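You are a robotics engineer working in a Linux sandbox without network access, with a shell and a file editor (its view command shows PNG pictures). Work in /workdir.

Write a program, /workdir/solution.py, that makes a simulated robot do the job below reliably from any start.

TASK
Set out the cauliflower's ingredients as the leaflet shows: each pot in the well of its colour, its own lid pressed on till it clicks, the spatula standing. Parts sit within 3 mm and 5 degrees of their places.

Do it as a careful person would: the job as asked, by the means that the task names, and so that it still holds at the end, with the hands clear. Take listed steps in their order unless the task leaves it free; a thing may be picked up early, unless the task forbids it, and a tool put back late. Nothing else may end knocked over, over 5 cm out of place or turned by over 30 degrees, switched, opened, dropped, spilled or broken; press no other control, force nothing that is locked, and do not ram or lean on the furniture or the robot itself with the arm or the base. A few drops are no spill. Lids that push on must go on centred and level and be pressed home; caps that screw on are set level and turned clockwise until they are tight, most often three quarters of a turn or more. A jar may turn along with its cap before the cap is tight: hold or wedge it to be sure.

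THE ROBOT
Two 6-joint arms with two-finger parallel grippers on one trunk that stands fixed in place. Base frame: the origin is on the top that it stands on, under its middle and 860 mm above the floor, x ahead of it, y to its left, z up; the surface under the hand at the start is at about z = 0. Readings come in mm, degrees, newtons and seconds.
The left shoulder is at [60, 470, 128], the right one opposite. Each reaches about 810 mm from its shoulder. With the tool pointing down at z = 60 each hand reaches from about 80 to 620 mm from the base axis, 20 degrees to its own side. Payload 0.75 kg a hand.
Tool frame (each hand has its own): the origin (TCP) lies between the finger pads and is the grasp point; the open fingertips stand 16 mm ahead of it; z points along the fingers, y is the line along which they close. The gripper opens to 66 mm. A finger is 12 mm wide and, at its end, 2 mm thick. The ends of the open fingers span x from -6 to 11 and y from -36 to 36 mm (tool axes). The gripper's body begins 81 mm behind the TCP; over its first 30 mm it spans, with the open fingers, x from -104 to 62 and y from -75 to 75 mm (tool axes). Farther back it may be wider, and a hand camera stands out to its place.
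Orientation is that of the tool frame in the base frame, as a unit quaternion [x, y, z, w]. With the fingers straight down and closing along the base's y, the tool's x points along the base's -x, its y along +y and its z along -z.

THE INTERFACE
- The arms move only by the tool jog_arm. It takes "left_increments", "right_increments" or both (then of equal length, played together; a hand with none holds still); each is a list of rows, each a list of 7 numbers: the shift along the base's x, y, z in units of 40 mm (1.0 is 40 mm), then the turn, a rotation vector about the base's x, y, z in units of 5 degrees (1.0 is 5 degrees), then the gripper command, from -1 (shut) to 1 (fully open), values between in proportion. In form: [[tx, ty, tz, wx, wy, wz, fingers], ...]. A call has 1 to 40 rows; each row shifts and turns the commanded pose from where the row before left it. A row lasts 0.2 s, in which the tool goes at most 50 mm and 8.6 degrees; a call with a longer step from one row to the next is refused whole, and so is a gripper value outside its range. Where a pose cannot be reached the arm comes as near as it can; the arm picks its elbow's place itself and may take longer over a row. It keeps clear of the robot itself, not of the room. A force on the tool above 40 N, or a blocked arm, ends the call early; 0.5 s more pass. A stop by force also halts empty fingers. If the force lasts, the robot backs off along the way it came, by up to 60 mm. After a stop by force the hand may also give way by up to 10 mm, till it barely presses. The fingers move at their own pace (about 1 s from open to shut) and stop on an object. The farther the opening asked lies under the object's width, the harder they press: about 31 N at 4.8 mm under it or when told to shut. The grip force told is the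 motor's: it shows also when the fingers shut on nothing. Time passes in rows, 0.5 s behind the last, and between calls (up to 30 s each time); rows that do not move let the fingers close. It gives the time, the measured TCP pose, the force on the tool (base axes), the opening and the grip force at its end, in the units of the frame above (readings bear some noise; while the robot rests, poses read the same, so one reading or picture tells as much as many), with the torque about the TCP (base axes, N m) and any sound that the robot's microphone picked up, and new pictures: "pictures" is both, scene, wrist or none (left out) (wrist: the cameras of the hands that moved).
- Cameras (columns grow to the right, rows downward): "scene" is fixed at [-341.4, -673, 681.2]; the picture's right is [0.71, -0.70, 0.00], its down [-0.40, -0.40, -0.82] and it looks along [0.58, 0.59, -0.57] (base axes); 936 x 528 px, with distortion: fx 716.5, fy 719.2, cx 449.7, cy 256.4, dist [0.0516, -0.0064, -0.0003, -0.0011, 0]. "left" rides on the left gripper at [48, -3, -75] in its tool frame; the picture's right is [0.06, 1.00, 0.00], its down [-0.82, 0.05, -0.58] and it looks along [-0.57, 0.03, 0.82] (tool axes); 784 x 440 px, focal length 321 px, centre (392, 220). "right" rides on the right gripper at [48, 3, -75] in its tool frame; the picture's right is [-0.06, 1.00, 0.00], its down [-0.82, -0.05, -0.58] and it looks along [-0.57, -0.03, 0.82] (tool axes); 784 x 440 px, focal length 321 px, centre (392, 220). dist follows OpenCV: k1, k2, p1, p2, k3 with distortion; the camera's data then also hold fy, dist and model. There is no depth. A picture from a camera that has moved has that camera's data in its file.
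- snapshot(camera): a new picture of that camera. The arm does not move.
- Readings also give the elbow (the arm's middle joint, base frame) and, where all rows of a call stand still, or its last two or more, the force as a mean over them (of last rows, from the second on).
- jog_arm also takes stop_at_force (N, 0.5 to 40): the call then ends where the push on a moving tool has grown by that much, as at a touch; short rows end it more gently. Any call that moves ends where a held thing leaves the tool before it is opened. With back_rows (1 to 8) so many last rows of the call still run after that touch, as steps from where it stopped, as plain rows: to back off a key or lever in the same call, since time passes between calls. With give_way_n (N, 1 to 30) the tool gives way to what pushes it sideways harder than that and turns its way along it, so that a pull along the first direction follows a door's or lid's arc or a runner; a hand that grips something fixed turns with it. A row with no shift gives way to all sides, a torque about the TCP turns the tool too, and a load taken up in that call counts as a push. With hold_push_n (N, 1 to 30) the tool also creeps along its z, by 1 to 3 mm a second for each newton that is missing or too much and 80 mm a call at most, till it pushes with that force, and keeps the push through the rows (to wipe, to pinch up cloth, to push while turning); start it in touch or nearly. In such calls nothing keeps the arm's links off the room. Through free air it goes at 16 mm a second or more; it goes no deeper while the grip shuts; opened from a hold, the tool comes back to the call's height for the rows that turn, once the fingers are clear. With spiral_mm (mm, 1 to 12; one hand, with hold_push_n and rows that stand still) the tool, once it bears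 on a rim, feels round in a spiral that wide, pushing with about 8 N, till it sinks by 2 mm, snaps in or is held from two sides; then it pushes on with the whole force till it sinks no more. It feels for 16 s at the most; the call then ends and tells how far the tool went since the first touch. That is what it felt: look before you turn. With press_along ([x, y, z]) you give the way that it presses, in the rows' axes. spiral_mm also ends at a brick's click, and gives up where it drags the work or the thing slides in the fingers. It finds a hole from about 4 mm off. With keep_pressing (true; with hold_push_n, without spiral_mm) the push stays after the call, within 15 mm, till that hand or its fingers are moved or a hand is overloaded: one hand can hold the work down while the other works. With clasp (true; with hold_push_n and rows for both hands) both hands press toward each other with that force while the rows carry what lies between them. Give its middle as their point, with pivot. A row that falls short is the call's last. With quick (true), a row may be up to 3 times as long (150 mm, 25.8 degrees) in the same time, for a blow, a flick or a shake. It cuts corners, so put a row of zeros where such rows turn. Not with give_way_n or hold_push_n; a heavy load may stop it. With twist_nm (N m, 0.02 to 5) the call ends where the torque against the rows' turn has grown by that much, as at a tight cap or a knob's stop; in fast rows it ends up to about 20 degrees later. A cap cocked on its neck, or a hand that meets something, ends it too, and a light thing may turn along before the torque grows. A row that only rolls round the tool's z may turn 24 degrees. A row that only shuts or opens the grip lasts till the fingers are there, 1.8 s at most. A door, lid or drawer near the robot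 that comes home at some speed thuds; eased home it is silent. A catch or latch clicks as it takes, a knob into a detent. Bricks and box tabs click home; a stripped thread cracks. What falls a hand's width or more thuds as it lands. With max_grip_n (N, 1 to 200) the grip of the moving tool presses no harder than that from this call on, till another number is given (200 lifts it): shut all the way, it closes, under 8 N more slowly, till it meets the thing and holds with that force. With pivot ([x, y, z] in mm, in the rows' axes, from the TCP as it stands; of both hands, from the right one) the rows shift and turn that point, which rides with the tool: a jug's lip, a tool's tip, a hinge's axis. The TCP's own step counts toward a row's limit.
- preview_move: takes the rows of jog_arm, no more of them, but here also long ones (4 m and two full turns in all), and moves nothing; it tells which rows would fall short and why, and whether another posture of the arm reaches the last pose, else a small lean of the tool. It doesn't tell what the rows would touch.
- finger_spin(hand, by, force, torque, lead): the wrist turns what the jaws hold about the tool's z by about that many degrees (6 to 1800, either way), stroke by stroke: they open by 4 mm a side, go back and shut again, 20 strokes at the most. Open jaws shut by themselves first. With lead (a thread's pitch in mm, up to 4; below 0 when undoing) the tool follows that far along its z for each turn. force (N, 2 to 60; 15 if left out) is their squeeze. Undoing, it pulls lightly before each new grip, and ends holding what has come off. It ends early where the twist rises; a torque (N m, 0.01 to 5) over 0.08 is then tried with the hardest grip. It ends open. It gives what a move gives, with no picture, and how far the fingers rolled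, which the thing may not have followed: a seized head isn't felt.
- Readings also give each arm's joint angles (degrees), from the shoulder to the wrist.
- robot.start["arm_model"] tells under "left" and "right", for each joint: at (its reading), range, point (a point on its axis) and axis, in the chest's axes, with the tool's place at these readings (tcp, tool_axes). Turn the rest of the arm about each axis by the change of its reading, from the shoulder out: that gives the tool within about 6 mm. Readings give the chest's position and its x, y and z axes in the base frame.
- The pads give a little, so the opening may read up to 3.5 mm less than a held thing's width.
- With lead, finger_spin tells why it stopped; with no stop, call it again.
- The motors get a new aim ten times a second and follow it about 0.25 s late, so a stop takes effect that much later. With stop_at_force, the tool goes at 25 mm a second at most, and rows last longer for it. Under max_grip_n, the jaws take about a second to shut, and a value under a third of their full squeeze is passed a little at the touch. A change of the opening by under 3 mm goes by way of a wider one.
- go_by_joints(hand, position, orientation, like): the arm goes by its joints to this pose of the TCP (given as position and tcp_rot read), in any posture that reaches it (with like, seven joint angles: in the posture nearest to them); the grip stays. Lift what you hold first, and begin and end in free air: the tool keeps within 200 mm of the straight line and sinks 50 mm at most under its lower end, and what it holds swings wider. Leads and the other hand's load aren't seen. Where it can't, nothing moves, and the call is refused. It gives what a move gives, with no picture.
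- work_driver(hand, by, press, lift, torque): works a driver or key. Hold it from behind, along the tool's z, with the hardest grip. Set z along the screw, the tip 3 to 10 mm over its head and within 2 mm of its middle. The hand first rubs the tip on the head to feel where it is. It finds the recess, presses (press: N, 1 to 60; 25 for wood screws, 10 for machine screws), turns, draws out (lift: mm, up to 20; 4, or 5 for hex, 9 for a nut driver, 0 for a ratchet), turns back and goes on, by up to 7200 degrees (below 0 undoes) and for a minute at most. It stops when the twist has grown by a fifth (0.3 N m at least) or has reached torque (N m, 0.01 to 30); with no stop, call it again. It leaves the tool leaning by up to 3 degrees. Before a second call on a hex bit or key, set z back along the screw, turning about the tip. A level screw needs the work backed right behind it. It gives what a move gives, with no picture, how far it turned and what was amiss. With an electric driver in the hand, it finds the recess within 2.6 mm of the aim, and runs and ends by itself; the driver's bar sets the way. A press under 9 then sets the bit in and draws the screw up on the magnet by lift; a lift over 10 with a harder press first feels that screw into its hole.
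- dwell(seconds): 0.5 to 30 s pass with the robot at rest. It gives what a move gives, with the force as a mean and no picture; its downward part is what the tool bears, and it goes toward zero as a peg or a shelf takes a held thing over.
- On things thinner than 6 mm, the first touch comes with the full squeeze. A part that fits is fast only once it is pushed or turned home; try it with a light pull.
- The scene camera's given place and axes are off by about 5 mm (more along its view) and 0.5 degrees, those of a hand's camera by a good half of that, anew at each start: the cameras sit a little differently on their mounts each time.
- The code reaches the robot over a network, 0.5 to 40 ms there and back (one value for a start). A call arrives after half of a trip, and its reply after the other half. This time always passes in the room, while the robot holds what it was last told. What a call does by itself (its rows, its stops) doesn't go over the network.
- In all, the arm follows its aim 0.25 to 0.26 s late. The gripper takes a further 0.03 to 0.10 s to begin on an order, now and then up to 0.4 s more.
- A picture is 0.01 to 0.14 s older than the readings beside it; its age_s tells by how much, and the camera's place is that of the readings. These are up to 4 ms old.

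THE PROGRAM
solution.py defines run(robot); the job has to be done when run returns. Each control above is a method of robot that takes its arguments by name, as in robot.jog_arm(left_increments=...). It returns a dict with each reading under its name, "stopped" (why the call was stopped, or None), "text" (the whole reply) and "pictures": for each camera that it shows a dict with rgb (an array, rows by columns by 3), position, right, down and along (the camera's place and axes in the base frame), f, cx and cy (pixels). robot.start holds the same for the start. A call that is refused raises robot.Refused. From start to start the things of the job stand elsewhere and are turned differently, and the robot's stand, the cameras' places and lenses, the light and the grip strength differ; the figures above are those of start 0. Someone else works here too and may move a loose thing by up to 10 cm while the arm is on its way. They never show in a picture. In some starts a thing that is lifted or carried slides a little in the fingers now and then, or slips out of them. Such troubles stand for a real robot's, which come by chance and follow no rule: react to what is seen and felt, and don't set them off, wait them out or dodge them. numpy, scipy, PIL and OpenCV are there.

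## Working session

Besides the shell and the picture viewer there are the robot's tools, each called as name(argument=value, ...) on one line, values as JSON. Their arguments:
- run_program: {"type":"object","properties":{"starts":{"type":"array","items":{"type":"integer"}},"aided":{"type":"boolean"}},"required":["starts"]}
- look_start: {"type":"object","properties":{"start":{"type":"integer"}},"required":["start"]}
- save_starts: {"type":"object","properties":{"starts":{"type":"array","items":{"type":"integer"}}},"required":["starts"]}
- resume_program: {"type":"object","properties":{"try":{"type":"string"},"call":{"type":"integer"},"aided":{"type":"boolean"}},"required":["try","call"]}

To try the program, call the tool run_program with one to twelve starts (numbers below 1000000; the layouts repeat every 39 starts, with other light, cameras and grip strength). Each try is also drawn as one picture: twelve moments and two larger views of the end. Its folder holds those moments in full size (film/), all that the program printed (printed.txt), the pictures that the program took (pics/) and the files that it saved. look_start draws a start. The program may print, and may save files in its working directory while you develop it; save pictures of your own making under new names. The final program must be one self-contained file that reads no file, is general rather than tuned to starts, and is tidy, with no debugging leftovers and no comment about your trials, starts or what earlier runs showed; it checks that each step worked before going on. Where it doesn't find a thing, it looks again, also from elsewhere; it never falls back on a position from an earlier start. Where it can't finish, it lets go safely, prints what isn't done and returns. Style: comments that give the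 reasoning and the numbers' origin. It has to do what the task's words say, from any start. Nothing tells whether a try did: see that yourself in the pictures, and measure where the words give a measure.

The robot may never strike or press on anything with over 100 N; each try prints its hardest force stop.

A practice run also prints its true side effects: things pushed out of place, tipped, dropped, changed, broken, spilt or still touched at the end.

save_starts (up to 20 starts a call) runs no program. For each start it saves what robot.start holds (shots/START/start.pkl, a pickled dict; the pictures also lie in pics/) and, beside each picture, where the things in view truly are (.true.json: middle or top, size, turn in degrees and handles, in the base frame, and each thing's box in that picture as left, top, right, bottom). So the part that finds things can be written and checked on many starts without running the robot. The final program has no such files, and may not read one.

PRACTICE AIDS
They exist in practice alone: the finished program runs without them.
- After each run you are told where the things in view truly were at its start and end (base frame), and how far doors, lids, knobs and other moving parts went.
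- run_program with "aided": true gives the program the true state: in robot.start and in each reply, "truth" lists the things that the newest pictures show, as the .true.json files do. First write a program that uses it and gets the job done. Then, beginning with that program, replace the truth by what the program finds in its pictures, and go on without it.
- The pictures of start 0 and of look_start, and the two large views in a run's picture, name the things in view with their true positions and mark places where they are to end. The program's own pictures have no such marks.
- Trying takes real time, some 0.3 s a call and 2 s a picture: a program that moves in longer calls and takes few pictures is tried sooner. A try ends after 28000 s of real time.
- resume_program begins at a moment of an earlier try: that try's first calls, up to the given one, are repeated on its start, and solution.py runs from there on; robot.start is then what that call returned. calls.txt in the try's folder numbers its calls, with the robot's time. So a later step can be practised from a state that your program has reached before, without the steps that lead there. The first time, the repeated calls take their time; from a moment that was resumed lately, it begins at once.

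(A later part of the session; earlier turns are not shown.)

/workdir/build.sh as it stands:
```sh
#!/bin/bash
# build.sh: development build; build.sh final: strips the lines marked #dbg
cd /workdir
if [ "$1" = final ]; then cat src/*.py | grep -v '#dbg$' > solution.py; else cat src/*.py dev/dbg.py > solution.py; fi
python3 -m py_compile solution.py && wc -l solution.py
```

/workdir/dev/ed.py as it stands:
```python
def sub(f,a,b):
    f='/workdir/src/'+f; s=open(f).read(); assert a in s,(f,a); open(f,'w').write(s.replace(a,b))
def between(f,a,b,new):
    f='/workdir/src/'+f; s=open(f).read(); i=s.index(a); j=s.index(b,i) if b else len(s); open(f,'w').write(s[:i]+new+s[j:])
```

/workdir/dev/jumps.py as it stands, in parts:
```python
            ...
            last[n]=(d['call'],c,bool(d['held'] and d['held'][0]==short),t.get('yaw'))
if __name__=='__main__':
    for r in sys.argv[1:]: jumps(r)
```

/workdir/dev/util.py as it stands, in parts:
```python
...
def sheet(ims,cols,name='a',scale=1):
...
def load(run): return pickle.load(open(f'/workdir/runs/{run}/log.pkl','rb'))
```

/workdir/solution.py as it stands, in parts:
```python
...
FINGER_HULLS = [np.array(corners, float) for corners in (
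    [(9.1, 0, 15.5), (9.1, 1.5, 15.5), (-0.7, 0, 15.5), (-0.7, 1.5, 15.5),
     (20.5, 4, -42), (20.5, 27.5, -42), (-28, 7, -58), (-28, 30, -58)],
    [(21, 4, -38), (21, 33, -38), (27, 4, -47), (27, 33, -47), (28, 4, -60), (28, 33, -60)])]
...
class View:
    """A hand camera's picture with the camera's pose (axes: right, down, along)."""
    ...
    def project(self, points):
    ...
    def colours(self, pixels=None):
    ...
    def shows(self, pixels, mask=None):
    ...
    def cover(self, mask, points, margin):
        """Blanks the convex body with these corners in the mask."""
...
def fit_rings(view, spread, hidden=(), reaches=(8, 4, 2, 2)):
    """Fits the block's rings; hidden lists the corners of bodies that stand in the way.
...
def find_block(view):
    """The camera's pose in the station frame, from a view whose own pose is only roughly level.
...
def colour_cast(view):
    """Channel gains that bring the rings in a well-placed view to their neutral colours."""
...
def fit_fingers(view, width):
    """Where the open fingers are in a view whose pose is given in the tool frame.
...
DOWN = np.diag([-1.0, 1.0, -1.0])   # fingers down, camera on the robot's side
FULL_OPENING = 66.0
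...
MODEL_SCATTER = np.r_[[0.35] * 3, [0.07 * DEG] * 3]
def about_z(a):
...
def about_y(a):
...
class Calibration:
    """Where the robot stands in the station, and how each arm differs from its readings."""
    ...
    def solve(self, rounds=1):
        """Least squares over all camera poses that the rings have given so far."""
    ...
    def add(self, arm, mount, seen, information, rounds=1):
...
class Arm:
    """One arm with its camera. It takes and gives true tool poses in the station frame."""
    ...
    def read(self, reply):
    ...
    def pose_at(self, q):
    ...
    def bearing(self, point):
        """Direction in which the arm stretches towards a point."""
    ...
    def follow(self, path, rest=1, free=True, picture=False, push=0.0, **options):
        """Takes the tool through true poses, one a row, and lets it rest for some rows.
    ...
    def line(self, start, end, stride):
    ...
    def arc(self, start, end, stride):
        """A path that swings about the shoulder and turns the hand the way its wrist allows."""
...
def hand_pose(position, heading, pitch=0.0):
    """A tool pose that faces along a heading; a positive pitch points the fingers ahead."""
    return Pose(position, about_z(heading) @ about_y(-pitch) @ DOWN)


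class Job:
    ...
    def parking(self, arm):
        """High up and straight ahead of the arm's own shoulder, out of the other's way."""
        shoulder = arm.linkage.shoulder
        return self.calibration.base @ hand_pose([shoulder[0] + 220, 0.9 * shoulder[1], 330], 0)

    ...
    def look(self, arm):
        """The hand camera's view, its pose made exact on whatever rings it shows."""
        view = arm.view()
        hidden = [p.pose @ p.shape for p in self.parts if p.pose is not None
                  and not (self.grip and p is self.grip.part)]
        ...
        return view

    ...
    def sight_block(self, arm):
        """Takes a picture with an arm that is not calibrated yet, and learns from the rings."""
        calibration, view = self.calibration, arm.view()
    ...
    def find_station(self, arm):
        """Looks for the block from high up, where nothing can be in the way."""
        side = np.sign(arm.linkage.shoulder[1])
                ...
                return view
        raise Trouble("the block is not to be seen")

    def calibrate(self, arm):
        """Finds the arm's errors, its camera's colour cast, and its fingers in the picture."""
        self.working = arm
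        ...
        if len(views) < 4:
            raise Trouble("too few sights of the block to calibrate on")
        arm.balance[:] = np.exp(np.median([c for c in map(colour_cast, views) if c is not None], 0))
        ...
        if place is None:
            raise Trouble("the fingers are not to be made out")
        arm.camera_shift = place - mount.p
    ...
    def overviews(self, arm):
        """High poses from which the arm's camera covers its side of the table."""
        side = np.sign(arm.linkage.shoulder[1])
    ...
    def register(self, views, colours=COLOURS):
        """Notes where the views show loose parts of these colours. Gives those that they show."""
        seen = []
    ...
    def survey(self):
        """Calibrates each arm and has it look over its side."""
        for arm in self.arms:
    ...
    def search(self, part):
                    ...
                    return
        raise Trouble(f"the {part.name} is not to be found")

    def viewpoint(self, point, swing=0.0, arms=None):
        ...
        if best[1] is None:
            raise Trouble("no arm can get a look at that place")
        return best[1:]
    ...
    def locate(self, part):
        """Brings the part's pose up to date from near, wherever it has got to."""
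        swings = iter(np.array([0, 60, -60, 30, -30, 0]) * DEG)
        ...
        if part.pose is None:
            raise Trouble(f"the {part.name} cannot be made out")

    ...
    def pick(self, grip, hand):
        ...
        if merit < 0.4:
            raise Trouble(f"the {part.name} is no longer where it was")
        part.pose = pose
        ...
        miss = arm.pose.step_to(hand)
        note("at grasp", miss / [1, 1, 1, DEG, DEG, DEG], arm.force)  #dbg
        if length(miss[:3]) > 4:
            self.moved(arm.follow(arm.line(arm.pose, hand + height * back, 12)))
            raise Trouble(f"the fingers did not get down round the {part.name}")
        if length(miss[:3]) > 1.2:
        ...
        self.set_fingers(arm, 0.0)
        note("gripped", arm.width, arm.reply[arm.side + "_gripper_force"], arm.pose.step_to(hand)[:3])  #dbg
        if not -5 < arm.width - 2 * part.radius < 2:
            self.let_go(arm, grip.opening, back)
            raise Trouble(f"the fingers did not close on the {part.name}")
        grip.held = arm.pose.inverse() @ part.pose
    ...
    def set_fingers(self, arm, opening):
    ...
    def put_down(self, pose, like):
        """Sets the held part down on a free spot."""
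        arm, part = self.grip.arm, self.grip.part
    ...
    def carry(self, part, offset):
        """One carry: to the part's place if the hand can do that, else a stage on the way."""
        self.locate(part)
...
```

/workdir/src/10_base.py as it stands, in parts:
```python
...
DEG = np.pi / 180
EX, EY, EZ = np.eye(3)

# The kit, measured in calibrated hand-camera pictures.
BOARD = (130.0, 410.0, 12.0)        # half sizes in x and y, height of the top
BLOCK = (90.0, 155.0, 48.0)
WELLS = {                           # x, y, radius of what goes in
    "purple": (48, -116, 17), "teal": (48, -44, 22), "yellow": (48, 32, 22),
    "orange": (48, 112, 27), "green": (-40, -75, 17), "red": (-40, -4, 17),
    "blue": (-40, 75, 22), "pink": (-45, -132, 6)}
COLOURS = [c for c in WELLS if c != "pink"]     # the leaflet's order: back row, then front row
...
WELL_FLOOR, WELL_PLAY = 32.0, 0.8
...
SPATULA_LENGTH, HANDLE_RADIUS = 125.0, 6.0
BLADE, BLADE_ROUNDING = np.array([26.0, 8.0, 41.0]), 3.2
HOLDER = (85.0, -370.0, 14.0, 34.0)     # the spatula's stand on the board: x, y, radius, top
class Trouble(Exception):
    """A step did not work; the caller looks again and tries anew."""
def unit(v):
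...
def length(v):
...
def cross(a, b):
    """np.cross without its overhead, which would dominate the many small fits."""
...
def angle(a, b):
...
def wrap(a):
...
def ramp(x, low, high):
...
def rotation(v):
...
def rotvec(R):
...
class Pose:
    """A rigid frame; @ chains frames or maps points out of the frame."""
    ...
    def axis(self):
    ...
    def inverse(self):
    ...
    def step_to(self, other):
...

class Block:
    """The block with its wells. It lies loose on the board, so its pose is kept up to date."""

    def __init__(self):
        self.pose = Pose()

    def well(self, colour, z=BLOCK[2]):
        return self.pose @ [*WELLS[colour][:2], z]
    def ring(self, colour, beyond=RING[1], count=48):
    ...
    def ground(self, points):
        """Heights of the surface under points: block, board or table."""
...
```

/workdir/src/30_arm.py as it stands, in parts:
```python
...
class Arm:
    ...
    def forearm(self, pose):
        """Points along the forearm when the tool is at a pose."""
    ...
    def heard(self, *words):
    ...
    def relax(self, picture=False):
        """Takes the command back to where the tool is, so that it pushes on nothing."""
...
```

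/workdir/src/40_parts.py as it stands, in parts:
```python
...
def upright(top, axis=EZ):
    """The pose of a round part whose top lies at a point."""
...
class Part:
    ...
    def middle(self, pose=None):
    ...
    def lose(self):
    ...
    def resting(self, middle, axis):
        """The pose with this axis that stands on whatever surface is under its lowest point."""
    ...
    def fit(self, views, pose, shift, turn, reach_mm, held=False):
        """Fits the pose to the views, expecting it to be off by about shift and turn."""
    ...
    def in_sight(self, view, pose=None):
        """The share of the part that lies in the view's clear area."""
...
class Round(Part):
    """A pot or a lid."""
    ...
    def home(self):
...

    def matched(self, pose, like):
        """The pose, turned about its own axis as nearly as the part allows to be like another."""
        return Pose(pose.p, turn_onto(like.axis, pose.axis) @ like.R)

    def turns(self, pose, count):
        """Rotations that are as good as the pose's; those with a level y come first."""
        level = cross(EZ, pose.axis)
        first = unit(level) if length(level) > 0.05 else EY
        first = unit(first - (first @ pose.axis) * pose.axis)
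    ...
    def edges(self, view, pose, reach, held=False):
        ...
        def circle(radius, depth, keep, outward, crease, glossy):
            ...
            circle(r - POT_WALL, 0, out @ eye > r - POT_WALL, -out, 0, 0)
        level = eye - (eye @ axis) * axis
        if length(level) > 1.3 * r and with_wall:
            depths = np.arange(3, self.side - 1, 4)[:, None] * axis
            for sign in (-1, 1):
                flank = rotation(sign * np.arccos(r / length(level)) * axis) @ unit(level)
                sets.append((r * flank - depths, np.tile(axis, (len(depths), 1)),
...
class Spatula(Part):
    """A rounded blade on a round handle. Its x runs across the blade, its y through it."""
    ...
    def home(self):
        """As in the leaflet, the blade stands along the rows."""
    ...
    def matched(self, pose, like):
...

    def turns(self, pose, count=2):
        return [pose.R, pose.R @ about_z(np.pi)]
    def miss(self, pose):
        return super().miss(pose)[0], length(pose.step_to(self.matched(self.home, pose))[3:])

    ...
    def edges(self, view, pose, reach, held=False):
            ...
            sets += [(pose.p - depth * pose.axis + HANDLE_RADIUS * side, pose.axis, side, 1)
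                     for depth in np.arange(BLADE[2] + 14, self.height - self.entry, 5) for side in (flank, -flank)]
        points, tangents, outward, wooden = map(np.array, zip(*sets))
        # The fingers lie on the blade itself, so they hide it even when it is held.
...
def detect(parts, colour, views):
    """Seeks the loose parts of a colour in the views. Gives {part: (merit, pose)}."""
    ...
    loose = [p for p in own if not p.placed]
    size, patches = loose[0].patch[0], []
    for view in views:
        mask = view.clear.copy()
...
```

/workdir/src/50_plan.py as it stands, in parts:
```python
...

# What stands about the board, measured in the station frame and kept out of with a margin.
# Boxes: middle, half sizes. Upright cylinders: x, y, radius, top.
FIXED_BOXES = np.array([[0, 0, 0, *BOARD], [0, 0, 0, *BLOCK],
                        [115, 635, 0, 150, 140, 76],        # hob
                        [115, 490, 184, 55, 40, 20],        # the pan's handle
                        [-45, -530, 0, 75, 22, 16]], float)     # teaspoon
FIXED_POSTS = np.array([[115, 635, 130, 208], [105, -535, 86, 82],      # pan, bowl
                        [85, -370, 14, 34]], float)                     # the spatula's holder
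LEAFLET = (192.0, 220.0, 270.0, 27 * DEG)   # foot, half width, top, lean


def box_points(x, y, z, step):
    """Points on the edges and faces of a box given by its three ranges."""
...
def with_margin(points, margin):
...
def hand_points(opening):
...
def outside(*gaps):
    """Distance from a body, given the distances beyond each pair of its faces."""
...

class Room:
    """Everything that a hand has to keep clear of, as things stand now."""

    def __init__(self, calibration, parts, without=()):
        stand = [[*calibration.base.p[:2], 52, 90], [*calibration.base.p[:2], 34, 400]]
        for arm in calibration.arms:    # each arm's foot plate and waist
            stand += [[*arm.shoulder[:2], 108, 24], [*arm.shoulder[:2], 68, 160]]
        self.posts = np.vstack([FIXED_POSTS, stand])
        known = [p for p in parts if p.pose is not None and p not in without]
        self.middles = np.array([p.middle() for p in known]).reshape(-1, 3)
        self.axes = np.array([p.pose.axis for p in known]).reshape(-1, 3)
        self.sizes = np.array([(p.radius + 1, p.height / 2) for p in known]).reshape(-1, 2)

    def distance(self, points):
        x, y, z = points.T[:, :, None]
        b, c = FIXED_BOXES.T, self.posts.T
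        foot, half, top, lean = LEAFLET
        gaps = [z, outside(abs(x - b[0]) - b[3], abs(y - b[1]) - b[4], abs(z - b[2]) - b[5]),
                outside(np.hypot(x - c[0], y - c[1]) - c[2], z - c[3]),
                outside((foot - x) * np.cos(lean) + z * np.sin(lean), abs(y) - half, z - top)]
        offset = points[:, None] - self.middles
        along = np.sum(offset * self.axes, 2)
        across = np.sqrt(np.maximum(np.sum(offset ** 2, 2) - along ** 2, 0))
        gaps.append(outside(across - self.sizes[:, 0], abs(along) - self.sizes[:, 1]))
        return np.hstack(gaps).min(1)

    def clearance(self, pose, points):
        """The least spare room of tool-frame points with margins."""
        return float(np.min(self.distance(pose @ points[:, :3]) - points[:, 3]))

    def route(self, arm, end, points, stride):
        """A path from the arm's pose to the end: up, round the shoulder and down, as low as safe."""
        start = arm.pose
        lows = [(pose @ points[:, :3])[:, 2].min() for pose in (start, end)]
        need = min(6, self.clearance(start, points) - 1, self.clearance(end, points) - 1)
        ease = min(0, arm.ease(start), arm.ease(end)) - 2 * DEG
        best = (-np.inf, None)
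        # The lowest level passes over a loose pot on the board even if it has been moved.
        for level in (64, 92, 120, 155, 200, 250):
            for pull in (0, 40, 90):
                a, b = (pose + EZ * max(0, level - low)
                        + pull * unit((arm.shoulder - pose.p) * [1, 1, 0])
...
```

```bash
cd /workdir && cat > /tmp/edit1.py <<'EOF'
import sys; sys.path.insert(0,'/workdir/dev')
from ed import *
between('50_plan.py','# What stands about the board','def box_points','''# What stands about the board, measured in the station frame and kept out of with a margin.
# Boxes: middle, half sizes. Upright cylinders: x, y, radius, top.
FIXED_BOXES = np.array([[0, 0, 0, *BOARD],
                        [115, 635, 0, 150, 140, 76],        # hob
                        [115, 490, 184, 55, 40, 20],        # the pan's handle
                        [-45, -530, 0, 75, 22, 16]], float)     # teaspoon
FIXED_POSTS = np.array([[115, 635, 130, 208], [105, -535, 86, 82], HOLDER])     # pan, bowl, holder
LEAFLET = (192.0, 220.0, 270.0, 27 * DEG)   # foot, half width, top, lean
FOREARM_RADIUS = 42.0


''')
between('50_plan.py','class Room:',None,'''class Room:
    """Everything that an arm has to keep clear of, as things stand now."""

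    def __init__(self, calibration, block, parts):
        self.block = block
        stand = [[*calibration.base.p[:2], 52, 90], [*calibration.base.p[:2], 34, 1000]]    # camera pole
        for arm in calibration.arms:    # each arm's foot plate and waist
            stand += [[*arm.shoulder[:2], 108, 24], [*arm.shoulder[:2], 68, 160]]
        self.posts = np.vstack([FIXED_POSTS, stand])
        known = [(p, p.pose or p.last_seen) for p in parts if p.pose or p.last_seen]
        self.middles = np.array([p.middle(pose) for p, pose in known]).reshape(-1, 3)
        self.axes = np.array([pose.axis for _, pose in known]).reshape(-1, 3)
        self.sizes = np.array([(p.radius + 1, p.height / 2) for p, _ in known]).reshape(-1, 2)

    def distance(self, points, posts=slice(None)):
        x, y, z = points.T[:, :, None]
        b, c = FIXED_BOXES.T, self.posts[posts].T
        foot, half, top, lean = LEAFLET
        offset = points[:, None] - self.middles
        along = np.sum(offset * self.axes, 2)
        across = np.sqrt(np.maximum(np.sum(offset ** 2, 2) - along ** 2, 0))
        return np.hstack([
            z, outside(abs(x - b[0]) - b[3], abs(y - b[1]) - b[4], abs(z - b[2]) - b[5]),
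            outside(*(abs(self.block.pose.inverse() @ points) - BLOCK).T)[:, None],
            outside(np.hypot(x - c[0], y - c[1]) - c[2], z - c[3]),
            outside((foot - x) * np.cos(lean) + z * np.sin(lean), abs(y) - half, z - top),
            outside(across - self.sizes[:, 0], abs(along) - self.sizes[:, 1])]).min(1)

    def clearance(self, arm, pose, points):
        """The least spare room of the forearm and of tool-frame points with their margins."""
        body = np.vstack([pose @ points[:, :3], arm.forearm(pose)])
        margins = np.r_[points[:, 3], [FOREARM_RADIUS] * (len(body) - len(points))]
        return float(np.min(self.distance(body) - margins))

    def route(self, arm, end, points, stride):
        """A path from the arm's pose to the end: up, round the shoulder and down."""
        start = arm.pose
        lows = [(pose @ points[:, :3])[:, 2].min() for pose in (start, end)]
        need = min(6, *(self.clearance(arm, pose, points) - 1 for pose in (start, end)))
        ease = min(0, arm.ease(start), arm.ease(end)) - 2 * DEG
        best = (-np.inf, None)
        # The first level passes over any pot or lid, even one that has been moved or dropped;
        # the last is for places at the end of the arm's reach.
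        for level in (100, 125, 155, 200, 250, 64):
            for pull in (0, 40, 90):
                a, b = (pose + EZ * max(0, level - low)
                        + pull * unit((arm.shoulder - pose.p) * [1, 1, 0])
                        for pose, low in zip((start, end), lows))
                over = arm.arc(a, b, stride)
                path = arm.line(start, a, stride * 0.7) + over + arm.line(b, end, stride * 0.7)
                if min(arm.ease(pose) for pose in path) < ease:
                    continue
                spare = min(self.clearance(arm, pose, points) - (6 if pose in over else need)
                            for pose in path)
                if spare >= 0:
                    return path
                best = max(best, (spare, path), key=lambda t: t[0])
        if best[0] < -6:
            raise Trouble("no clear way for the arm")
        return best[1]


class Grip:
    """A way to hold a part: the fingers close across it, the tool pitched against its axis.

    A positive pitch leans the tool to its camera's side, as an arm that reaches out does.
    """

    def __init__(self, arm, part, pitch):
        self.arm, self.part, self.pitch = arm, part, pitch
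        steep, R = abs(pitch) < 30 * DEG, about_y(np.pi + pitch)
        self.width = 2 * part.radius
        # The pads' middle in the tool frame, and how far below the part's top it meets the axis.
        if part.kind == "pot":          # the fingertips stay above the block at the end
            pad, depth = ((3, 0, 8), 10) if steep else ((3, 0, 9), 14)
        elif part.kind == "lid":        # they stay short of the disc's lower face
            pad, depth = ((3.5, 0, 11), 4.5) if abs(pitch) < 100 * DEG else ((3.5, 0, 12.5), 7.5)
        elif steep:                     # the spatula, by the faces of its blade
            pad, depth, self.width = (3, 0, 6), 12, BLADE[1]
        else:                           # or, when it lies flat, by the handle
            pad, depth, self.width, R = (3.5, 0, 13.5), 70, 2 * HANDLE_RADIUS, R @ about_z(np.pi / 2)
        self.held = Pose(pad + depth * R[:, 2], R)      # the part in the tool frame
        self.opening = min(FULL_OPENING, self.width + (22 if part.kind == "spatula" else 16))

    def hand(self, pose):
        """The tool's pose that has the part at a pose."""
        return pose @ self.held.inverse()

    def strain(self, hand):
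        """How awkward a tool pose is for the arm; inf if it or the lift from it is out of reach."""
        ease = min(self.arm.ease(hand), self.arm.ease(hand + 25 * EZ))
        if ease < 0 or hand.axis[2] > -0.45:
            return np.inf
        heading = np.arctan2(-hand.R[0, 1], hand.R[1, 1])
        return (0.25 * wrap(heading - self.arm.bearing(hand.p)) ** 2 + 8 * hand.R[2, 1] ** 2
                + 1.5 * (1 + hand.axis[2]) + 0.8 * ramp(ease, 14 * DEG, 0) ** 2)

    def best_turn(self, room, pose, count=16):
        """Of the poses that are as good as this one, the handiest with room to spare: cost, pose."""
        points, best = hand_points(self.opening), (np.inf, None)
        poses = [Pose(pose.p, R) for R in self.part.turns(pose, count)]
        for strain, pose in sorted(((self.strain(self.hand(p)), p) for p in poses), key=lambda t: t[0]):
            if strain >= best[0]:
                break
            hand = self.hand(pose)
            spare = room.clearance(self.arm, hand, points)
            away = room.clearance(self.arm, hand + 20 * retreat(hand), points) if spare >= 0 else -1
            if away >= 0:
                cost = strain + 0.6 * ramp(spare, 3, 0) + 0.5 * ramp(away, 14, 0)
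                best = min(best, (cost, pose), key=lambda t: t[0])
        return best


def retreat(hand):
    """The direction in which open fingers leave a part: backward and up."""
    return unit(0.5 * EZ - hand.axis)


class Planner:
    """Chooses the next carry of a part: to its place, or to a spot from which it can get there."""

    # Pitches at which a part is fitted into its place, stood on a spot, and laid on its side.
    FITTING = np.array([0, 8, 16, 24, -8]) * DEG
    STANDING = np.array([0, 8, 16, 24, -8, -16, -24, 34, -34, 44, -44, 52, -52]) * DEG
    TURNING = np.array([90, -90, 75, -75, 105, -105, 120, -120, 135, -135, 62, -62]) * DEG

    def __init__(self, arms, room, part):
        self.arms, self.room, self.part = arms, room, part
        self.fits = {}

    def picks(self, pose, pitches):
        """All grips that can take the part from this pose, best first: cost, grip, turned pose."""
        grips = [Grip(arm, self.part, pitch) for arm in self.arms for pitch in pitches
                 if length(pose.p - arm.shoulder) < 760]
        found = [(*grip.best_turn(self.room, pose), grip) for grip in grips]
        return sorted(((cost, grip, start) for cost, start, grip in found if start), key=lambda t: t[0])

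    def direct(self, pose):
        """The best single carry from this pose to the part's place, or None."""
        plans = []
        for cost, grip, start in self.picks(pose, self.FITTING):
            key = (grip.arm, grip.pitch)
            if key not in self.fits:
                self.fits[key] = grip.best_turn(self.room, self.part.home, 24)
            more, end = self.fits[key]
            if end:
                plans.append((cost + more + 1.5 * abs(grip.pitch), (grip, start, end, True)))
        return min(plans, key=lambda t: t[0])[1] if plans else None

    def spots(self, radius, towards):
        """Free flat spots, roomy ones near a point first."""
        block = self.room.block
        grid = np.array([(x, y, 0) for x in range(-220, 111, 15) for y in range(-330, 331, 15)], float)
        grid[:, 2] = block.ground(grid)
        free = np.min([np.linalg.norm((grid - block.well(c))[:, :2], axis=1) - r - 2
                       for c, (_, _, r) in WELLS.items()], 0)
        for points, half in ((grid, BOARD), (block.pose.inverse() @ grid, BLOCK)):
            free = np.minimum(free, abs(outside(*(abs(points) - half).T[:2])))
        around = np.min([self.room.distance(grid + (radius + reach) * way + 15 * EZ) - 15
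                         for way in spokes(EZ, 8) for reach in (0, 16)], 0)
        cost = np.linalg.norm(grid - towards, axis=1) / 200 + ramp(free - radius, 14, 3) - around / 8
        good = np.flatnonzero((free > radius + 3) & (around > -9))
        chosen = []
        for spot in grid[good[np.argsort(cost[good])]]:
            if all(length(spot - other) > 25 for other in chosen):
                chosen.append(spot)
        return chosen

    def standing(self, towards):
        """Poses in which the part can be left upright for a while."""
        part = self.part
        if part.kind == "spatula":      # it stands only in a hole, but there turned any way
            return [Pose(part.home.p, about_z(k * np.pi / 8)) for k in (4, 3, 5, 2, 6, 1, 7, 0)]
        return [part.resting(s, EZ) for s in self.spots(part.radius - 3 * (part.kind == "lid"), towards)]

    def relay(self, picks, poses, leads_on):
        """The first of the poses at which a pick can put the part down to good purpose."""
        for pose in poses if picks else ():
            plans = [(cost + more, (grip, start, end, self.part.kind == "spatula"))
                     for cost, grip, start in picks[:8]
                     for more, end in [grip.best_turn(self.room, pose)] if end]
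            if plans and leads_on(pose):
                return min(plans, key=lambda t: t[0])[1]
        return None

    def plan(self):
        """Gives the grip, the part's poses at both ends, and whether it ends in its well."""
        part = self.part
        plan = self.direct(part.pose) or self.relay(
            self.picks(part.pose, self.STANDING), self.standing((part.pose.p + part.home.p) / 2), self.direct)
        if not plan and part.kind != "spatula":
            # Too far from upright for one swing of the hand: lay it where the hand has room.
            plan = self.relay(
                self.picks(part.pose, self.TURNING),
                (part.resting(s, way) for s in self.spots(28, part.pose.p)[:30] for way in spokes(EZ, 8)),
                lambda pose: any(cost < 1.6 for cost, _, _ in self.picks(pose, self.STANDING[-4:])))
        if not plan:
            raise Trouble(f"no way to take the {part.name} from where it is")
        return plan


''')
sub('50_plan.py','def distance(self, points, posts=slice(None)):','def distance(self, points):')
sub('50_plan.py','self.posts[posts].T','self.posts.T')
between('40_parts.py','    def matched(self, pose, like):\n        """The pose, turned','    def turns(self, pose, count):','')
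between('40_parts.py','    def matched(self, pose, like):\n        return Pose(pose.p, max(','    def turns(self, pose, count=2)','')
sub('40_parts.py','''        return super().miss(pose)[0], length(pose.step_to(self.matched(self.home, pose))[3:])''',
'''        return super().miss(pose)[0], min(length(rotvec(R @ self.home.R.T)) for R in self.turns(pose))''')
sub('40_parts.py','''                     for depth in np.arange(BLADE[2] + 14, self.height - self.entry, 5) for side in (flank, -flank)]
''','''                     for depth in np.arange(BLADE[2] + 14, self.height - self.entry * (not held), 5)
                     for side in (flank, -flank)]
            sets += [(pose.p - self.height * pose.axis + HANDLE_RADIUS * out, cross(pose.axis, out), out, 1)
                     for out in spokes(pose.axis, 16) if held and out @ eye > HANDLE_RADIUS]
''')
EOF
python3 /tmp/edit1.py
cat > src/60_job.py <<'EOF'
# --------------------------------------------------------------------------------------- job


def hand_pose(position, heading, pitch=0.0):
    """A tool pose that faces along a heading; a positive pitch points the fingers ahead."""
    return Pose(position, about_z(heading) @ about_y(-pitch) @ DOWN)


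class Station:
    """The robot's knowledge of the table, and the moves and looks that keep it up to date."""

    def __init__(self, robot):
        self.calibration, self.block = Calibration(), Block()
        self.arms = [Arm(robot, side, self.calibration) for side in ("left", "right")]
        self.pots = {colour: Round(self.block, "pot", colour) for colour in COLOURS}
        self.lids = {colour: Round(self.block, "lid", colour) for colour in COLOURS}
        self.parts = [*self.pots.values(), *self.lids.values(), Spatula(self.block)]    # in the leaflet's order
        self.parts[-1].last_seen = upright([*HOLDER[:2], BOARD[2] + SPATULA_LENGTH])    # to keep clear of
        self.grip = None        # the hold on the part that is being carried
        self.working = None     # the arm that is out over the table

    # ---- getting about

    def room(self, without=None):
        without = without or (self.grip and self.grip.part)
        return Room(self.calibration, self.block, [p for p in self.parts if p is not without])

    def parking(self, arm):
        """High up and straight ahead of the arm's own shoulder, out of the other's way."""
        shoulder = arm.linkage.shoulder
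        return self.calibration.base @ hand_pose([shoulder[0] + 220, 0.9 * shoulder[1], 330], 0)

    def park(self):
        if self.working:
            self.travel(self.working, self.parking(self.working), picture=False)
        self.working = None

    def travel(self, arm, end, picture=True):
        if self.working is not arm:
            self.park()
        self.working, arm.local = arm, np.zeros(6)
        points = hand_points(arm.width if self.grip else max(arm.width, arm.opening))
        if self.grip:
            points = np.vstack([points, with_margin(self.grip.held @ self.grip.part.shape, 1)])
        path = self.room().route(arm, end, points, 22 if self.grip else 34)
        arm.follow(path, rest=2 * picture, picture=picture)

    def look(self, arm):
        """The hand camera's view, its pose made exact on whatever rings it shows."""
        view, carried = arm.view(), self.grip and self.grip.part
        hidden = [p.pose @ p.shape for p in self.parts if p.pose and p is not carried]
        if carried:
            hidden.append(arm.pose_at(arm.q) @ self.grip.held @ carried.shape)
        for again in (False, True):
            pose, information, count, due = fit_rings(view, self.block, 1.5 * MODEL_SCATTER, hidden, (6, 3, 2))
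            agrees = count > 0.6 * due and length(pose.p - view.pose.p) < 2.5
            if agrees or again or due < 2.5 or not self.follow_block(view, hidden):
                break
        view.pose = pose
        if agrees and count > 2.5:
            self.calibration.add(arm, view.mount, view.pose, information)
        arm.local = arm.pose_at(arm.q).step_to(view.pose @ view.mount.inverse())
        keep_view(self, arm, view, (count, due))  #dbg
        return view

    def follow_block(self, view, hidden):
        """Finds the block anew after it has been shifted on the board; whether that worked."""
        starts = [self.block.pose]
        seen = find_block(view)
        if seen:
            starts.append(level(view.pose @ seen.inverse()))
        for start in starts:
            trial = Block(start)
            pose, _, count, due = fit_rings(view, trial, [10, 10, 0.5, 0.002, 0.002, 0.05], hidden, (20, 12, 6, 3, 2))
            if count > max(2, 0.7 * due):
                shift = level(view.pose @ pose.inverse() @ start) @ self.block.pose.inverse()
                note("BLOCK MOVED", shift.p, rotvec(shift.R) / DEG)  #dbg
                self.block.pose = shift @ self.block.pose
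                for part in self.parts:
                    if part.placed:
                        part.pose = shift @ part.pose
                return True
        return False

    # ---- calibration

    def sight_block(self, arm):
        """Takes a picture with an arm that is not calibrated yet, and learns from the rings."""
        calibration, view = self.calibration, arm.view()
        seen = find_block(view)
        if seen is None and not any(s[0] is arm for s in calibration.sightings):
            return None
        if not calibration.sightings:
            turn = level(seen @ view.pose.inverse()).R
            calibration.base = Pose((seen.p - turn @ view.pose.p) * [1, 1, 0], turn)
        view.pose = seen or view.pose
        view.pose, information, count, due = fit_rings(view, self.block, [6] * 3 + [2 * DEG] * 3,
                                                       reaches=(14, 8, 4, 2, 2))
        keep_view(self, arm, view, (count, due))  #dbg
        if count < 3:
            return None
        calibration.add(arm, view.mount, view.pose, information, rounds=3)
        return view

    def find_station(self, arm):
        """Looks for the block from high up, where nothing can be in the way."""
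        side = np.sign(arm.linkage.shoulder[1])
        for x, y, heading, pitch in ((230, 130, 0, -8), (190, 200, -25, 0), (300, 100, 0, -8),
                                     (200, 100, -45, 0), (260, 280, 0, -10), (170, 140, 0, -12)):
            end = self.calibration.base @ hand_pose([x, side * y, 290], side * heading * DEG, pitch * DEG)
            arm.follow(arm.arc(arm.pose, end, 34), rest=2, picture=True)
            view = self.sight_block(arm)
            if view:
                return view
        raise Trouble("the block is not to be seen")

    def within_reach(self, arm, table):
        """Tool poses from rows of x, y, z, heading and pitch, mirrored and drawn in for the arm."""
        side = np.sign(arm.linkage.shoulder[1])
        for x, y, z, heading, pitch in table:
            pose = hand_pose([x, side * y, z], side * heading * DEG, pitch * DEG)
            inward = 15 * unit((arm.shoulder - pose.p) * [1, 1, 0]) - 3 * EZ
            for k in range(15):
                if arm.ease(pose + k * inward) > 2 * DEG:
                    yield pose + k * inward
                    break

    def calibrate(self, arm):
        """Finds the arm's errors, its camera's colour cast, and its fingers in the picture."""
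        self.working = arm
        views = [self.find_station(arm)]
        for pose in self.within_reach(arm, (        # postures that differ in every joint
                (-60, 20, 215, -25, 14), (-25, 120, 190, -80, 10), (-10, 60, 170, 15, 0),
                (-110, 40, 140, -20, 28), (-70, 130, 130, -50, 0), (0, 90, 230, -10, -8),
                (-90, 90, 200, -40, 12), (-40, 150, 220, -60, 8))):
            if len(views) < 6:
                self.travel(arm, pose)
                views += filter(None, [self.sight_block(arm)])
        casts = [c for c in (colour_cast(v, self.block) for v in views) if c is not None]
        if len(casts) < 3:
            raise Trouble("too few sights of the block to calibrate on")
        arm.balance[:] = np.exp(np.median(casts, 0))
        # In the mean of the pictures the fingers stay sharp and the background evens out.
        picture = dict(rgb=np.mean([v.rgb for v in views], 0), f=views[0].focal,
                       cx=views[0].centre[0], cy=views[0].centre[1])
        mount = views[-1].mount
        place = fit_fingers(View(picture, mount, arm.balance), arm.width)
        if place is None:
            raise Trouble("the fingers are not to be made out")
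        arm.camera_shift = place - mount.p
        self.calibration.sightings = [(a, q, m + arm.camera_shift * (a is arm), *rest)
                                      for a, q, m, *rest in self.calibration.sightings]
        self.calibration.solve(3)
        note("calibrated", arm.side, len(views), arm.camera_shift, arm.balance, arm.figures[:8] / DEG)  #dbg

    # ---- finding things

    def overviews(self, arm):
        """High poses from which the arm's camera covers its side of the table."""
        return list(self.within_reach(arm, (
            (-110, 260, 290, 0, -14), (60, 310, 300, 0, -8), (50, 150, 270, 0, 0),
            (-130, 110, 270, -20, -12), (-20, 230, 290, -90, -5), (-20, 330, 290, 30, -5),
            (90, 230, 300, -60, 0), (-150, 330, 290, 0, -22))))

    def register(self, views, colours):
        """Notes where the views show loose parts of these colours. Gives those that they show."""
        seen = []
        for colour in colours:
            for part, (merit, pose) in detect(self.parts, colour, views).items():
                note("found", part.name, merit, part.middle(pose), pose.axis)  #dbg
                if merit > 0.55 or part.pose is None:
                    part.pose = pose
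                    part.sightings = [v for v in views if part.in_sight(v) > 0.7][-3:]
                    seen.append(part)
        return seen

    def survey(self):
        """Calibrates each arm and has it look over its side."""
        for arm in self.arms:
            high = arm.pose + EZ * max(0, 300 - arm.pose.p[2])
            arm.follow(arm.line(arm.pose, high, 34) + arm.arc(high, self.parking(arm), 34), rest=0)
        views = []
        for arm in self.arms:
            self.calibrate(arm)
            for pose in self.overviews(arm)[:4]:
                self.travel(arm, pose)
                views.append(self.look(arm))
            self.park()
        self.register(views, WELLS)

    def search(self, part):
        """Looks for a part where it was last seen, and then over the whole table."""
        last = part.last_seen.p if part.last_seen else EY * (300 if part.kind == "pot" else -300)
        stands = [(arm, pose) for arm in sorted(self.arms, key=lambda a: length(a.shoulder - last))
                  for pose in sorted(self.overviews(arm), key=lambda p: length(p.p - last))]
        if part.last_seen:
            stands.insert(0, self.viewpoint(last * [1, 1, 0] + 30 * EZ, 0, 270))
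        views = []
        for arm, pose in stands:
            arm.opening = FULL_OPENING
            self.travel(arm, pose)
            views = views[-2:] + [self.look(arm)]
            if part in self.register(views, [part.colour]):
                return
        raise Trouble(f"the {part.name} is not to be found")

    def viewpoint(self, point, swing, distance=175):
        """An arm and a clear pose from which its camera sees a point between the fingers."""
        room, points = self.room(), hand_points(FULL_OPENING)
        choices = [(abs(turn - swing) + 1.5 * abs(pitch) + abs(away - distance) / 100
                    + length(point - arm.shoulder) / 200 + 0.2 * (arm is not self.working),
                    arm, turn, pitch, away)
                   for arm in self.arms for turn in np.arange(-120, 121, 30) * DEG
                   for pitch in np.array([0, 15, 30, -12, -25]) * DEG for away in (175, 215, 270)]
        for _, arm, turn, pitch, away in sorted(choices, key=lambda c: c[0]):
            hand = hand_pose(point, arm.bearing(point) + turn, pitch)
            # The point lies on the camera's ray that passes just beyond the fingertips.
            hand = hand + hand.R @ (away * unit(np.array([0.42, 0, -0.9])) - arm.mounts[-1].p)
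            if arm.ease(hand) > 2 * DEG and room.clearance(arm, hand, points) > 8:
                return arm, hand
        raise Trouble("no arm can get a look at that place")

    def look_at(self, point, swing=0.0, distance=175):
        arm, hand = self.viewpoint(point, swing, distance)
        arm.opening = FULL_OPENING
        self.travel(arm, hand)
        return self.look(arm)

    def locate(self, part):
        """Brings the part's pose up to date from near, wherever it has got to."""
        for swing in np.array([0, 60, -60, 30, -30, 0]) * DEG:
            if part.pose is None:
                self.search(part)
            view = self.look_at(part.pose @ (-part.patch[1] * EZ), swing)
            refit = part.fit([view], part.pose, 4, 0.1, 4)
            stayed = part.merit([view], refit) > 0.6 and length(refit.p - part.pose.p) < 8
            views = part.sightings[-3:] * stayed + [view]
            merit, pose = detect(self.parts, part.colour, views).get(part, (0, None))
            if merit < 0.5 and stayed:
                merit, pose = part.merit(views, refit), refit
            note("locate", part.name, merit, len(views), pose and (part.middle(pose), pose.axis))  #dbg
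            if merit < 0.45:
                part.lose()
                continue
            part.pose, part.sightings = pose, views
            self.keep_track(view, part)
            # A part that does not stand flat is seen from two sides before it is believed.
            if merit > 0.6 and (pose.axis[2] > 0.999 or (swing and len(views) > 1)):
                return
        if part.pose is None:
            raise Trouble(f"the {part.name} cannot be made out")

    def keep_track(self, view, near):
        """Notices loose parts about another one that are not, or no longer, where they were."""
        gone = {p.colour for p in self.parts if not p.placed and (
            p.pose is None or p.in_sight(view) > 0.9 and length(p.pose.p - near.pose.p) < 160
            and p.merit([view], p.fit([view], p.pose, 3, 0.05, 3)) < 0.35)}
        self.register([view], gone - {near.colour})


class Job(Station):
    """The handling of the parts."""

    def settle(self, arm, goal, tolerance, tip=np.zeros(3)):
        """Brings a point of the tool over its goal in free air; each move learns from the last."""
        for _ in range(5):
            arm.follow(arm.line(arm.pose, goal, 8))
            miss = arm.pose @ tip - goal @ tip
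            note("  settle", miss)  #dbg
            if length(miss * [1, 1, 0.4]) < tolerance:
                break

    def pick(self, grip, pose):
        """Takes hold of the part, which is known to within a few millimetres to have this pose."""
        arm, part, hand = grip.arm, grip.part, grip.hand(pose)
        room, points, back = self.room(part), hand_points(FULL_OPENING), retreat(hand)
        height = next((h for h in (45, 35, 28) if arm.ease(hand + h * back) > 0
                       and room.clearance(arm, hand + h * back, points) > 3), 22)
        arm.opening, arm.sounds = grip.opening, []
        self.travel(arm, hand + height * back)
        view = self.look(arm)
        flat = pose.axis[2] > 0.9999 and part.kind != "spatula"
        pose = part.fit(part.sightings[-2:] + [view], pose, np.array([3, 3, 0.4 if flat else 3]),
                        1e-3 if flat else 0.06, 3)
        if flat:
            pose = part.fit([view], pose, np.array([2, 2, 0.1]), 1e-3, 1)
        note("hover", part.name, part.merit([view], pose), pose.p - part.pose.p, pose.axis)  #dbg
        if part.merit([view], pose) < 0.4:
            part.lose()
            self.register([view], [part.colour])
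            raise Trouble(f"the {part.name} is no longer where it was")
        part.pose, hand = pose, grip.hand(pose)
        arm.follow(arm.line(arm.pose, hand + 24 * back, 12))
        self.settle(arm, hand + 17 * back, 1.2)
        arm.follow(arm.line(arm.pose, hand, 7), free=False)
        note("at grasp", arm.pose.step_to(hand) / [1, 1, 1, DEG, DEG, DEG])  #dbg
        if length(arm.pose.p - hand.p) > 4:
            raise Trouble(f"the fingers did not get down round the {part.name}")
        if length(arm.pose.p - hand.p) > 1.2:
            self.settle(arm, hand, 1.0)
        arm.set_fingers(0.0)
        note("gripped", arm.width, arm.reply[arm.side + "_gripper_force"], arm.pose.step_to(hand)[:3])  #dbg
        part.handled, part.sightings = True, []
        if not -5 < arm.width - grip.width < 2:
            raise Trouble(f"the fingers did not close on the {part.name}")
        grip.held = arm.pose.inverse() @ pose
        grip.held.p[1] -= (grip.held @ (pose.inverse() @ (hand @ [3, 0, 9])))[1]     # the fingers centre it
        self.grip = grip

    def measure_hold(self):
        """Looks how the part sits in the fingers now, since it may have slid."""
        grip, part = self.grip, self.grip.part
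        view = self.look(grip.arm)
        hand = view.pose @ view.mount.inverse()
        tries = [part.fit([view], hand @ grip.held, shift, turn, reach, held=True)
                 for shift, turn, reach in ((2, 0.08, 2.5), (5, 0.25, 7))]
        merit, pose = max(((part.merit([view], pose, held=True), pose) for pose in tries), key=lambda t: t[0])
        held = hand.inverse() @ pose
        note("hold", merit, held.p, "moved", held.p - grip.held.p, angle(held.axis, grip.held.axis) / DEG, grip.arm.width)  #dbg
        if merit > 0.35:
            grip.held = held

    def lower(self, goal, above, push):
        """Lowers the held part to a height above its goal and pushes; gives the height reached."""
        arm, hand = self.grip.arm, self.grip.hand(goal + above * EZ)
        path = arm.line(arm.pose, hand, 4) if arm.pose.p[2] - hand.p[2] > 3 else []
        arm.follow(path + [hand], free=False, push=np.r_[np.zeros(len(path)), push])
        now = arm.pose @ self.grip.held
        note("  lower %g %gN" % (above, push), now @ (-self.grip.part.height * EZ) - goal @ (-self.grip.part.height * EZ), now.axis[:2] / DEG, np.array(arm.reply[arm.side + "_force"]))  #dbg
        return now.p[2] - goal.p[2]

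    def fit_in(self, end):
        """Lowers the held part into its well, or a lid into its pot, and presses it home."""
        grip, arm, part = self.grip, self.grip.arm, self.grip.part
        foot, is_lid = -part.height * EZ, part.kind == "lid"
        self.travel(arm, grip.hand(end + (part.entry + 20) * EZ))
        # If the aim that was measured fails twice, the places round it are tried.
        for offset in [np.zeros(3)] * 2 + list(1.5 * spokes(EZ, 4)):
            self.measure_hold()
            goal = Pose(part.home.p + offset, end.R)
            if is_lid:      # the pot has some play in its well
                pot = self.pots[part.colour]
                goal = goal + np.clip(pot.pose.p - pot.home.p, -WELL_PLAY, WELL_PLAY) * [1, 1, 0]
            arm.follow(arm.line(arm.pose, grip.hand(goal + (part.entry + 9) * EZ), 8), picture=True)
            self.measure_hold()
            self.settle(arm, grip.hand(goal + (part.entry + 4) * EZ), 0.6, grip.held @ foot)
            # A light probe first: on the rim the part stays at its entry depth.
            if self.lower(goal, max(part.entry - 7, 0), 2) < part.entry - 2.5:
                for push in (6, 10, 15) if is_lid else (3, 8, 13):
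                    height = self.lower(goal, 0, push)
                    if arm.heard("snap", "click") if is_lid else height < 0.8:
                        return self.release(goal, 6)
            arm.relax()
            arm.follow(arm.line(arm.pose, arm.pose + (goal.p[2] + part.entry + 14 - (arm.pose @ grip.held).p[2]) * EZ, 6),
                       rest=2, picture=True)
            arm.sounds = []
        raise Trouble(f"the {part.name} does not go in")

    def put_down(self, end):
        """Sets the held part down on a free spot."""
        grip, arm = self.grip, self.grip.arm
        self.travel(arm, grip.hand(end + 20 * EZ))
        self.measure_hold()
        arm.follow(arm.line(arm.pose, grip.hand(end + 10 * EZ), 8))
        self.settle(arm, grip.hand(end + 5 * EZ), 2.0)
        self.lower(end, 0, 2)
        self.release(end, 8)

    def release(self, pose, room):
        """Takes the load off, opens each finger by some millimetres and backs away."""
        arm, part = self.grip.arm, self.grip.part
        arm.relax()
        part.pose, opening, self.grip = pose, min(self.grip.width + 2 * room, FULL_OPENING), None
        arm.set_fingers(opening)
        arm.follow(arm.line(arm.pose, arm.pose + 32 * retreat(arm.pose), 10), rest=2, picture=True)

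    def check(self, part, view):
        """Whether the view shows the part in its place, well within the task's 3 mm and 5 degrees."""
        pose = part.fit([view], part.pose, 1.5, 0.04, 2.5, held=part.kind != "spatula")
        merit, (distance, turn) = part.merit([view], pose, held=part.kind != "spatula"), part.miss(pose)
        note("check", part.name, merit, distance, turn / DEG, pose.p - part.home.p, pose.axis[:2] / DEG)  #dbg
        part.pose = pose
        return merit > 0.4 and distance < 2.3 and turn < 3.5 * DEG

    def carry(self, part):
        """One carry: to the part's place if the hand can do that, else a stage on the way."""
        self.locate(part)
        grip, start, end, into_well = Planner(self.arms, self.room(part), part).plan()
        note("plan", part.name, grip.arm.side, grip.pitch / DEG, grip.hand(start).p, grip.hand(start).axis, grip.hand(end).p, grip.hand(end).axis, into_well)  #dbg
        self.pick(grip, start)
        if into_well:
            self.fit_in(end)
            part.placed = self.check(part, self.look(grip.arm)) and not grip.arm.heard("pop")
        else:
            self.put_down(end)

    def recover(self):
        """After a mishap: sets down what is still held, and gets the open hand clear."""
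        arm, grip = self.working, self.grip
        if arm is None:
            return
        arm.relax()
        if grip and arm.width > grip.width / 2:
            planner = Planner([arm], self.room(), grip.part)
            for pose in planner.standing(arm.pose.p):
                end = grip.best_turn(planner.room, pose)[1]
                if end:
                    return self.put_down(end)
        if grip:
            grip.part.pose = grip.part.resting((arm.pose @ grip.held).p, EZ)
            grip.part.lose()
        self.grip = None
        arm.set_fingers(max(arm.opening, min(arm.width + 12, FULL_OPENING)))
        if arm.pose.p[2] < 150:
            arm.follow(arm.line(arm.pose, arm.pose + 30 * retreat(arm.pose), 10))

    def place(self, part):
        for _ in range(8):
            try:
                self.carry(part)
            except Trouble as trouble:
                note("TROUBLE", trouble)  #dbg
                self.recover()
            if part.placed:
                return

    def inspect(self):
        """Looks once more at all that has been placed; what is not right counts as loose again."""
        for part in self.parts:
            if part.placed and not (part.kind == "pot" and self.lids[part.colour].placed):
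                part.placed = any(self.check(part, self.look_at(part.pose @ (-part.patch[1] * EZ), swing))
                                  for swing in (0, 60 * DEG))

    def assemble(self):
        for part in self.parts:
            if not part.placed and (part.kind != "lid" or self.pots[part.colour].placed):
                self.place(part)


EOF
cat > src/90_run.py <<'EOF'
def run(robot):
    job = Job(robot)
    try:
        job.survey()
        job.assemble()
        job.park()
    except Trouble as trouble:
        print("Stopped:", trouble)
    print("Not done:", [p.name for p in job.parts if not p.placed])
EOF
cat > /tmp/edit2.py <<'EOF'
import sys; sys.path.insert(0,'/workdir/dev')
from ed import *
sub('10_base.py','''    def __init__(self):
        self.pose = Pose()

    def well''','''    def __init__(self, pose=Pose()):
        self.pose = pose

    def well''')
sub('10_base.py','''class Block:''','''def level(pose):
    """The nearest pose that only shifts along the table and turns about the vertical."""
    return Pose(pose.p * [1, 1, 0], rotation(np.arctan2(pose.R[1, 0], pose.R[0, 0]) * EZ))


class Block:''')
sub('40_parts.py','''        level = cross(EZ, pose.axis)
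        first = unit(level) if length(level) > 0.05 else EY''','''        across = cross(EZ, pose.axis)
        first = unit(across) if length(across) > 0.05 else EY''')
sub('40_parts.py','''        level = eye - (eye @ axis) * axis
        if length(level) > 1.3 * r and with_wall:''','''        aside = eye - (eye @ axis) * axis
        if length(aside) > 1.3 * r and with_wall:''')
sub('40_parts.py','''rotation(sign * np.arccos(r / length(level)) * axis) @ unit(level)''','''rotation(sign * np.arccos(r / length(aside)) * axis) @ unit(aside)''')
sub('50_plan.py','for level in (100','for height in (100')
sub('50_plan.py','max(0, level - low)','max(0, height - low)')
sub('50_plan.py','# The first level passes','# The first height passes')
sub('40_parts.py','''    size, patches = loose[0].patch[0], []
''','''    if not loose:
        return {}
    size, patches = loose[0].patch[0], []
''')
EOF
python3 /tmp/edit2.py
cat > dev/dbg.py <<'EOF'


import pickle, time, traceback
np.set_printoptions(precision=2, suppress=True, linewidth=400)
_LOG = open("notes.txt", "w"); _VIEWS = open("views.pkl", "wb"); _MOVES = open("moves.pkl", "wb"); _STATE = dict(calls=0, t=0, truth={})
def _fmt(a):
    if isinstance(a, (float, np.floating)): return "%.2f" % a
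    if isinstance(a, tuple): return " ".join(map(_fmt, a))
    return " ".join(str(a).split())
def note(*a):
    print("[%d %.0fs]" % (_STATE["calls"], _STATE["t"]), *map(_fmt, a), file=_LOG, flush=True)
def keep_move(arm, q, before, free, rest, rows):
    pickle.dump(dict(call=_STATE["calls"], t=_STATE["t"], side=arm.side, goal=q, before=before, q=arm.q, free=free, rest=rest, rows=rows, band=arm.band, drag=arm.drag, bias=arm.bias, held=arm.opening == 0), _MOVES); _MOVES.flush()
def keep_view(job, arm, view, count):
    _STATE["job"] = job
    pickle.dump(dict(call=_STATE["calls"], side=arm.side, pose=(view.pose.p, view.pose.R), mount=(view.mount.p, view.mount.R), width=arm.width, balance=arm.balance.copy(), count=count,
        png=cv2.imencode(".png", arm.picture["rgb"])[1], f=(arm.picture["f"], arm.picture["cx"], arm.picture["cy"]), truth=arm.reply.get("truth"), base=(job.calibration.base.p, job.calibration.base.R),
        held=job.grip and (job.grip.part.name, job.grip.held.p, job.grip.held.R), block=(job.block.pose.p, job.block.pose.R), local=arm.local, handled=[p.name for p in job.parts if p.handled],
        parts={p.name: (p.pose.p, p.pose.R, p.placed) for p in job.parts if p.pose is not None}), _VIEWS); _VIEWS.flush()
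class _Spy:
    def __init__(s, robot): s._r = robot; s.start = robot.start; s.Refused = robot.Refused
    def __getattr__(s, n):
        def f(*a, **k):
            r = getattr(s._r, n)(*a, **k); _STATE["calls"] += 1; _STATE["t"] = r.get("time", _STATE["t"])
            odd = [l for l in r["text"].split("\n") if not l.startswith(("time", "left_", "right_", "chest", "left joints", "right joints", "pictures", "truth", "stops so far", "taken"))]
            if odd: note("  >>", [l[:90] for l in odd])
            return r
        return f
_run = run
def run(robot):
    t = time.time(); c = time.process_time()
    try: _run(_Spy(robot))
    except Exception: note(traceback.format_exc()[-900:]); print(traceback.format_exc()[-400:])
    note("end", "real %.0f cpu %.0f" % (time.time() - t, time.process_time() - c))
EOF
cat > dev/vw.py <<'EOF'
import sys,pickle,glob,cv2,numpy as np
sys.path.insert(0,'/workdir/dev')
from util import *
exec(''.join(open(f).read() for f in sorted(glob.glob('/workdir/src/*.py'))).replace('#dbg',''))
def note(*a): pass
def keep_view(*a): pass
def keep_move(*a): pass
def views(run,name='views'):
    out=[]; f=open(f'/workdir/runs/{run}/{name}.pkl','rb')
    while True:
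        try: out.append(pickle.load(f))
        except (EOFError,pickle.UnpicklingError): return out
def mk(d):
    rgb=cv2.imdecode(d['png'],1); f=d.get('f',(321.1,392,220))
    v=View(dict(rgb=rgb,f=f[0],cx=f[1],cy=f[2]),Pose(*d['pose']),d['balance']); v.mount=Pose(*d['mount']); v.raw=rgb
    v.hand=v.pose@v.mount.inverse(); v.block=Block(Pose(*d['block'])) if 'block' in d else Block(); v.call=d['call']
    for side in (-1,1):
        for hull in FINGER_HULLS: v.cover(v.clear,v.hand@((hull+[0,d['width']/2,0])*[1,side,1]),4)
    return v
def part(name,block=None):
    c,k=name.split(); block=block or Block(); return Spatula(block) if k=='spatula' else Round(block,k,c)
def dots(v,pts,im,col,s=1):
    for q in v.project(pts):
        if abs(q).max()<5000: cv2.circle(im,tuple(np.round((q+.5)*s-.5).astype(int).tolist()),1,col,-1)
def draw(v,p,pose,im,col=(255,255,255),s=1):
    if p.kind=='spatula': return dots(v,pose@p.shape,im,col,s)
    for r,z in ((p.radius,0),(p.radius,-p.side)): dots(v,pose@(spokes(EZ,40)*r+z*EZ),im,col,s)
def rings(v,im,s=1):
    for c in WELLS: dots(v,v.block.ring(c,count=32),im,(0,0,0),s)
def show(run,calls,cols=2,scale=1,crop=None,overlay=True):
    ims=[]
    for d in views(run):
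        if d['call'] in calls:
            v=mk(d); im=v.raw.copy()
            if overlay:
                rings(v,im)
                for n,(p,R,pl) in d['parts'].items():
                    if not(d['held'] and d['held'][0]==n): draw(v,part(n),Pose(p,R),im,(255,0,255))
                if d['held']: draw(v,part(d['held'][0]),v.hand@Pose(*d['held'][1:]),im)
            if crop: im=im[crop[1]:crop[3],crop[0]:crop[2]].copy()
            cv2.putText(im,str(d['call']),(4,16),0,.55,(255,255,0),2); ims.append(im)
    sheet(ims,cols,'a',scale)
if __name__=='__main__':
    a=sys.argv; show(a[1],[int(x) for x in a[2].split(',')],int(a[3]) if len(a)>3 else 2,float(a[4]) if len(a)>4 else 1,overlay='raw' not in a)
EOF
./build.sh; python3 -m pyflakes solution.py 2>/dev/null | head; python3 - <<'EOF'
import sys; sys.path.insert(0,'/workdir/dev')
from vw import *
d=views('007_start2')[20]; print(d['truth'][:2], d['base'], d['count'])
EOF
```

```text
1744 solution.py
[{'name': 'orange parmesan pot', 'centre': [45.0, 214.0, 20.0], 'size': [54.0, 54.0, 40.0], 'yaw': 128.0, 'tilt': 0, 'foot_top_z': [0.0, 40.0]}, {'name': 'yellow butter pot', 'centre': [58.0, 299.0, 20.0], 'size': [44.0, 44.0, 40.0], 'yaw': 119.0, 'tilt': 0, 'foot_top_z': [0.0, 40.0]}] (array([-219.36,    0.59,    0.  ]), array([[ 1., -0.,  0.],
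       [ 0.,  1.,  0.],
       [ 0.,  0.,  1.]])) 0.36666666666666664
```

```bash
cd /workdir && python3 - <<'EOF'
import sys; sys.path.insert(0,'/workdir/dev')
from ed import *
sub('60_job.py',"(grip.held @ (pose.inverse() @ (hand @ [3, 0, 9])))[1] ","(arm.pose.inverse() @ hand.p)[1] ")
EOF
./build.sh
```

```text
1744 solution.py
```

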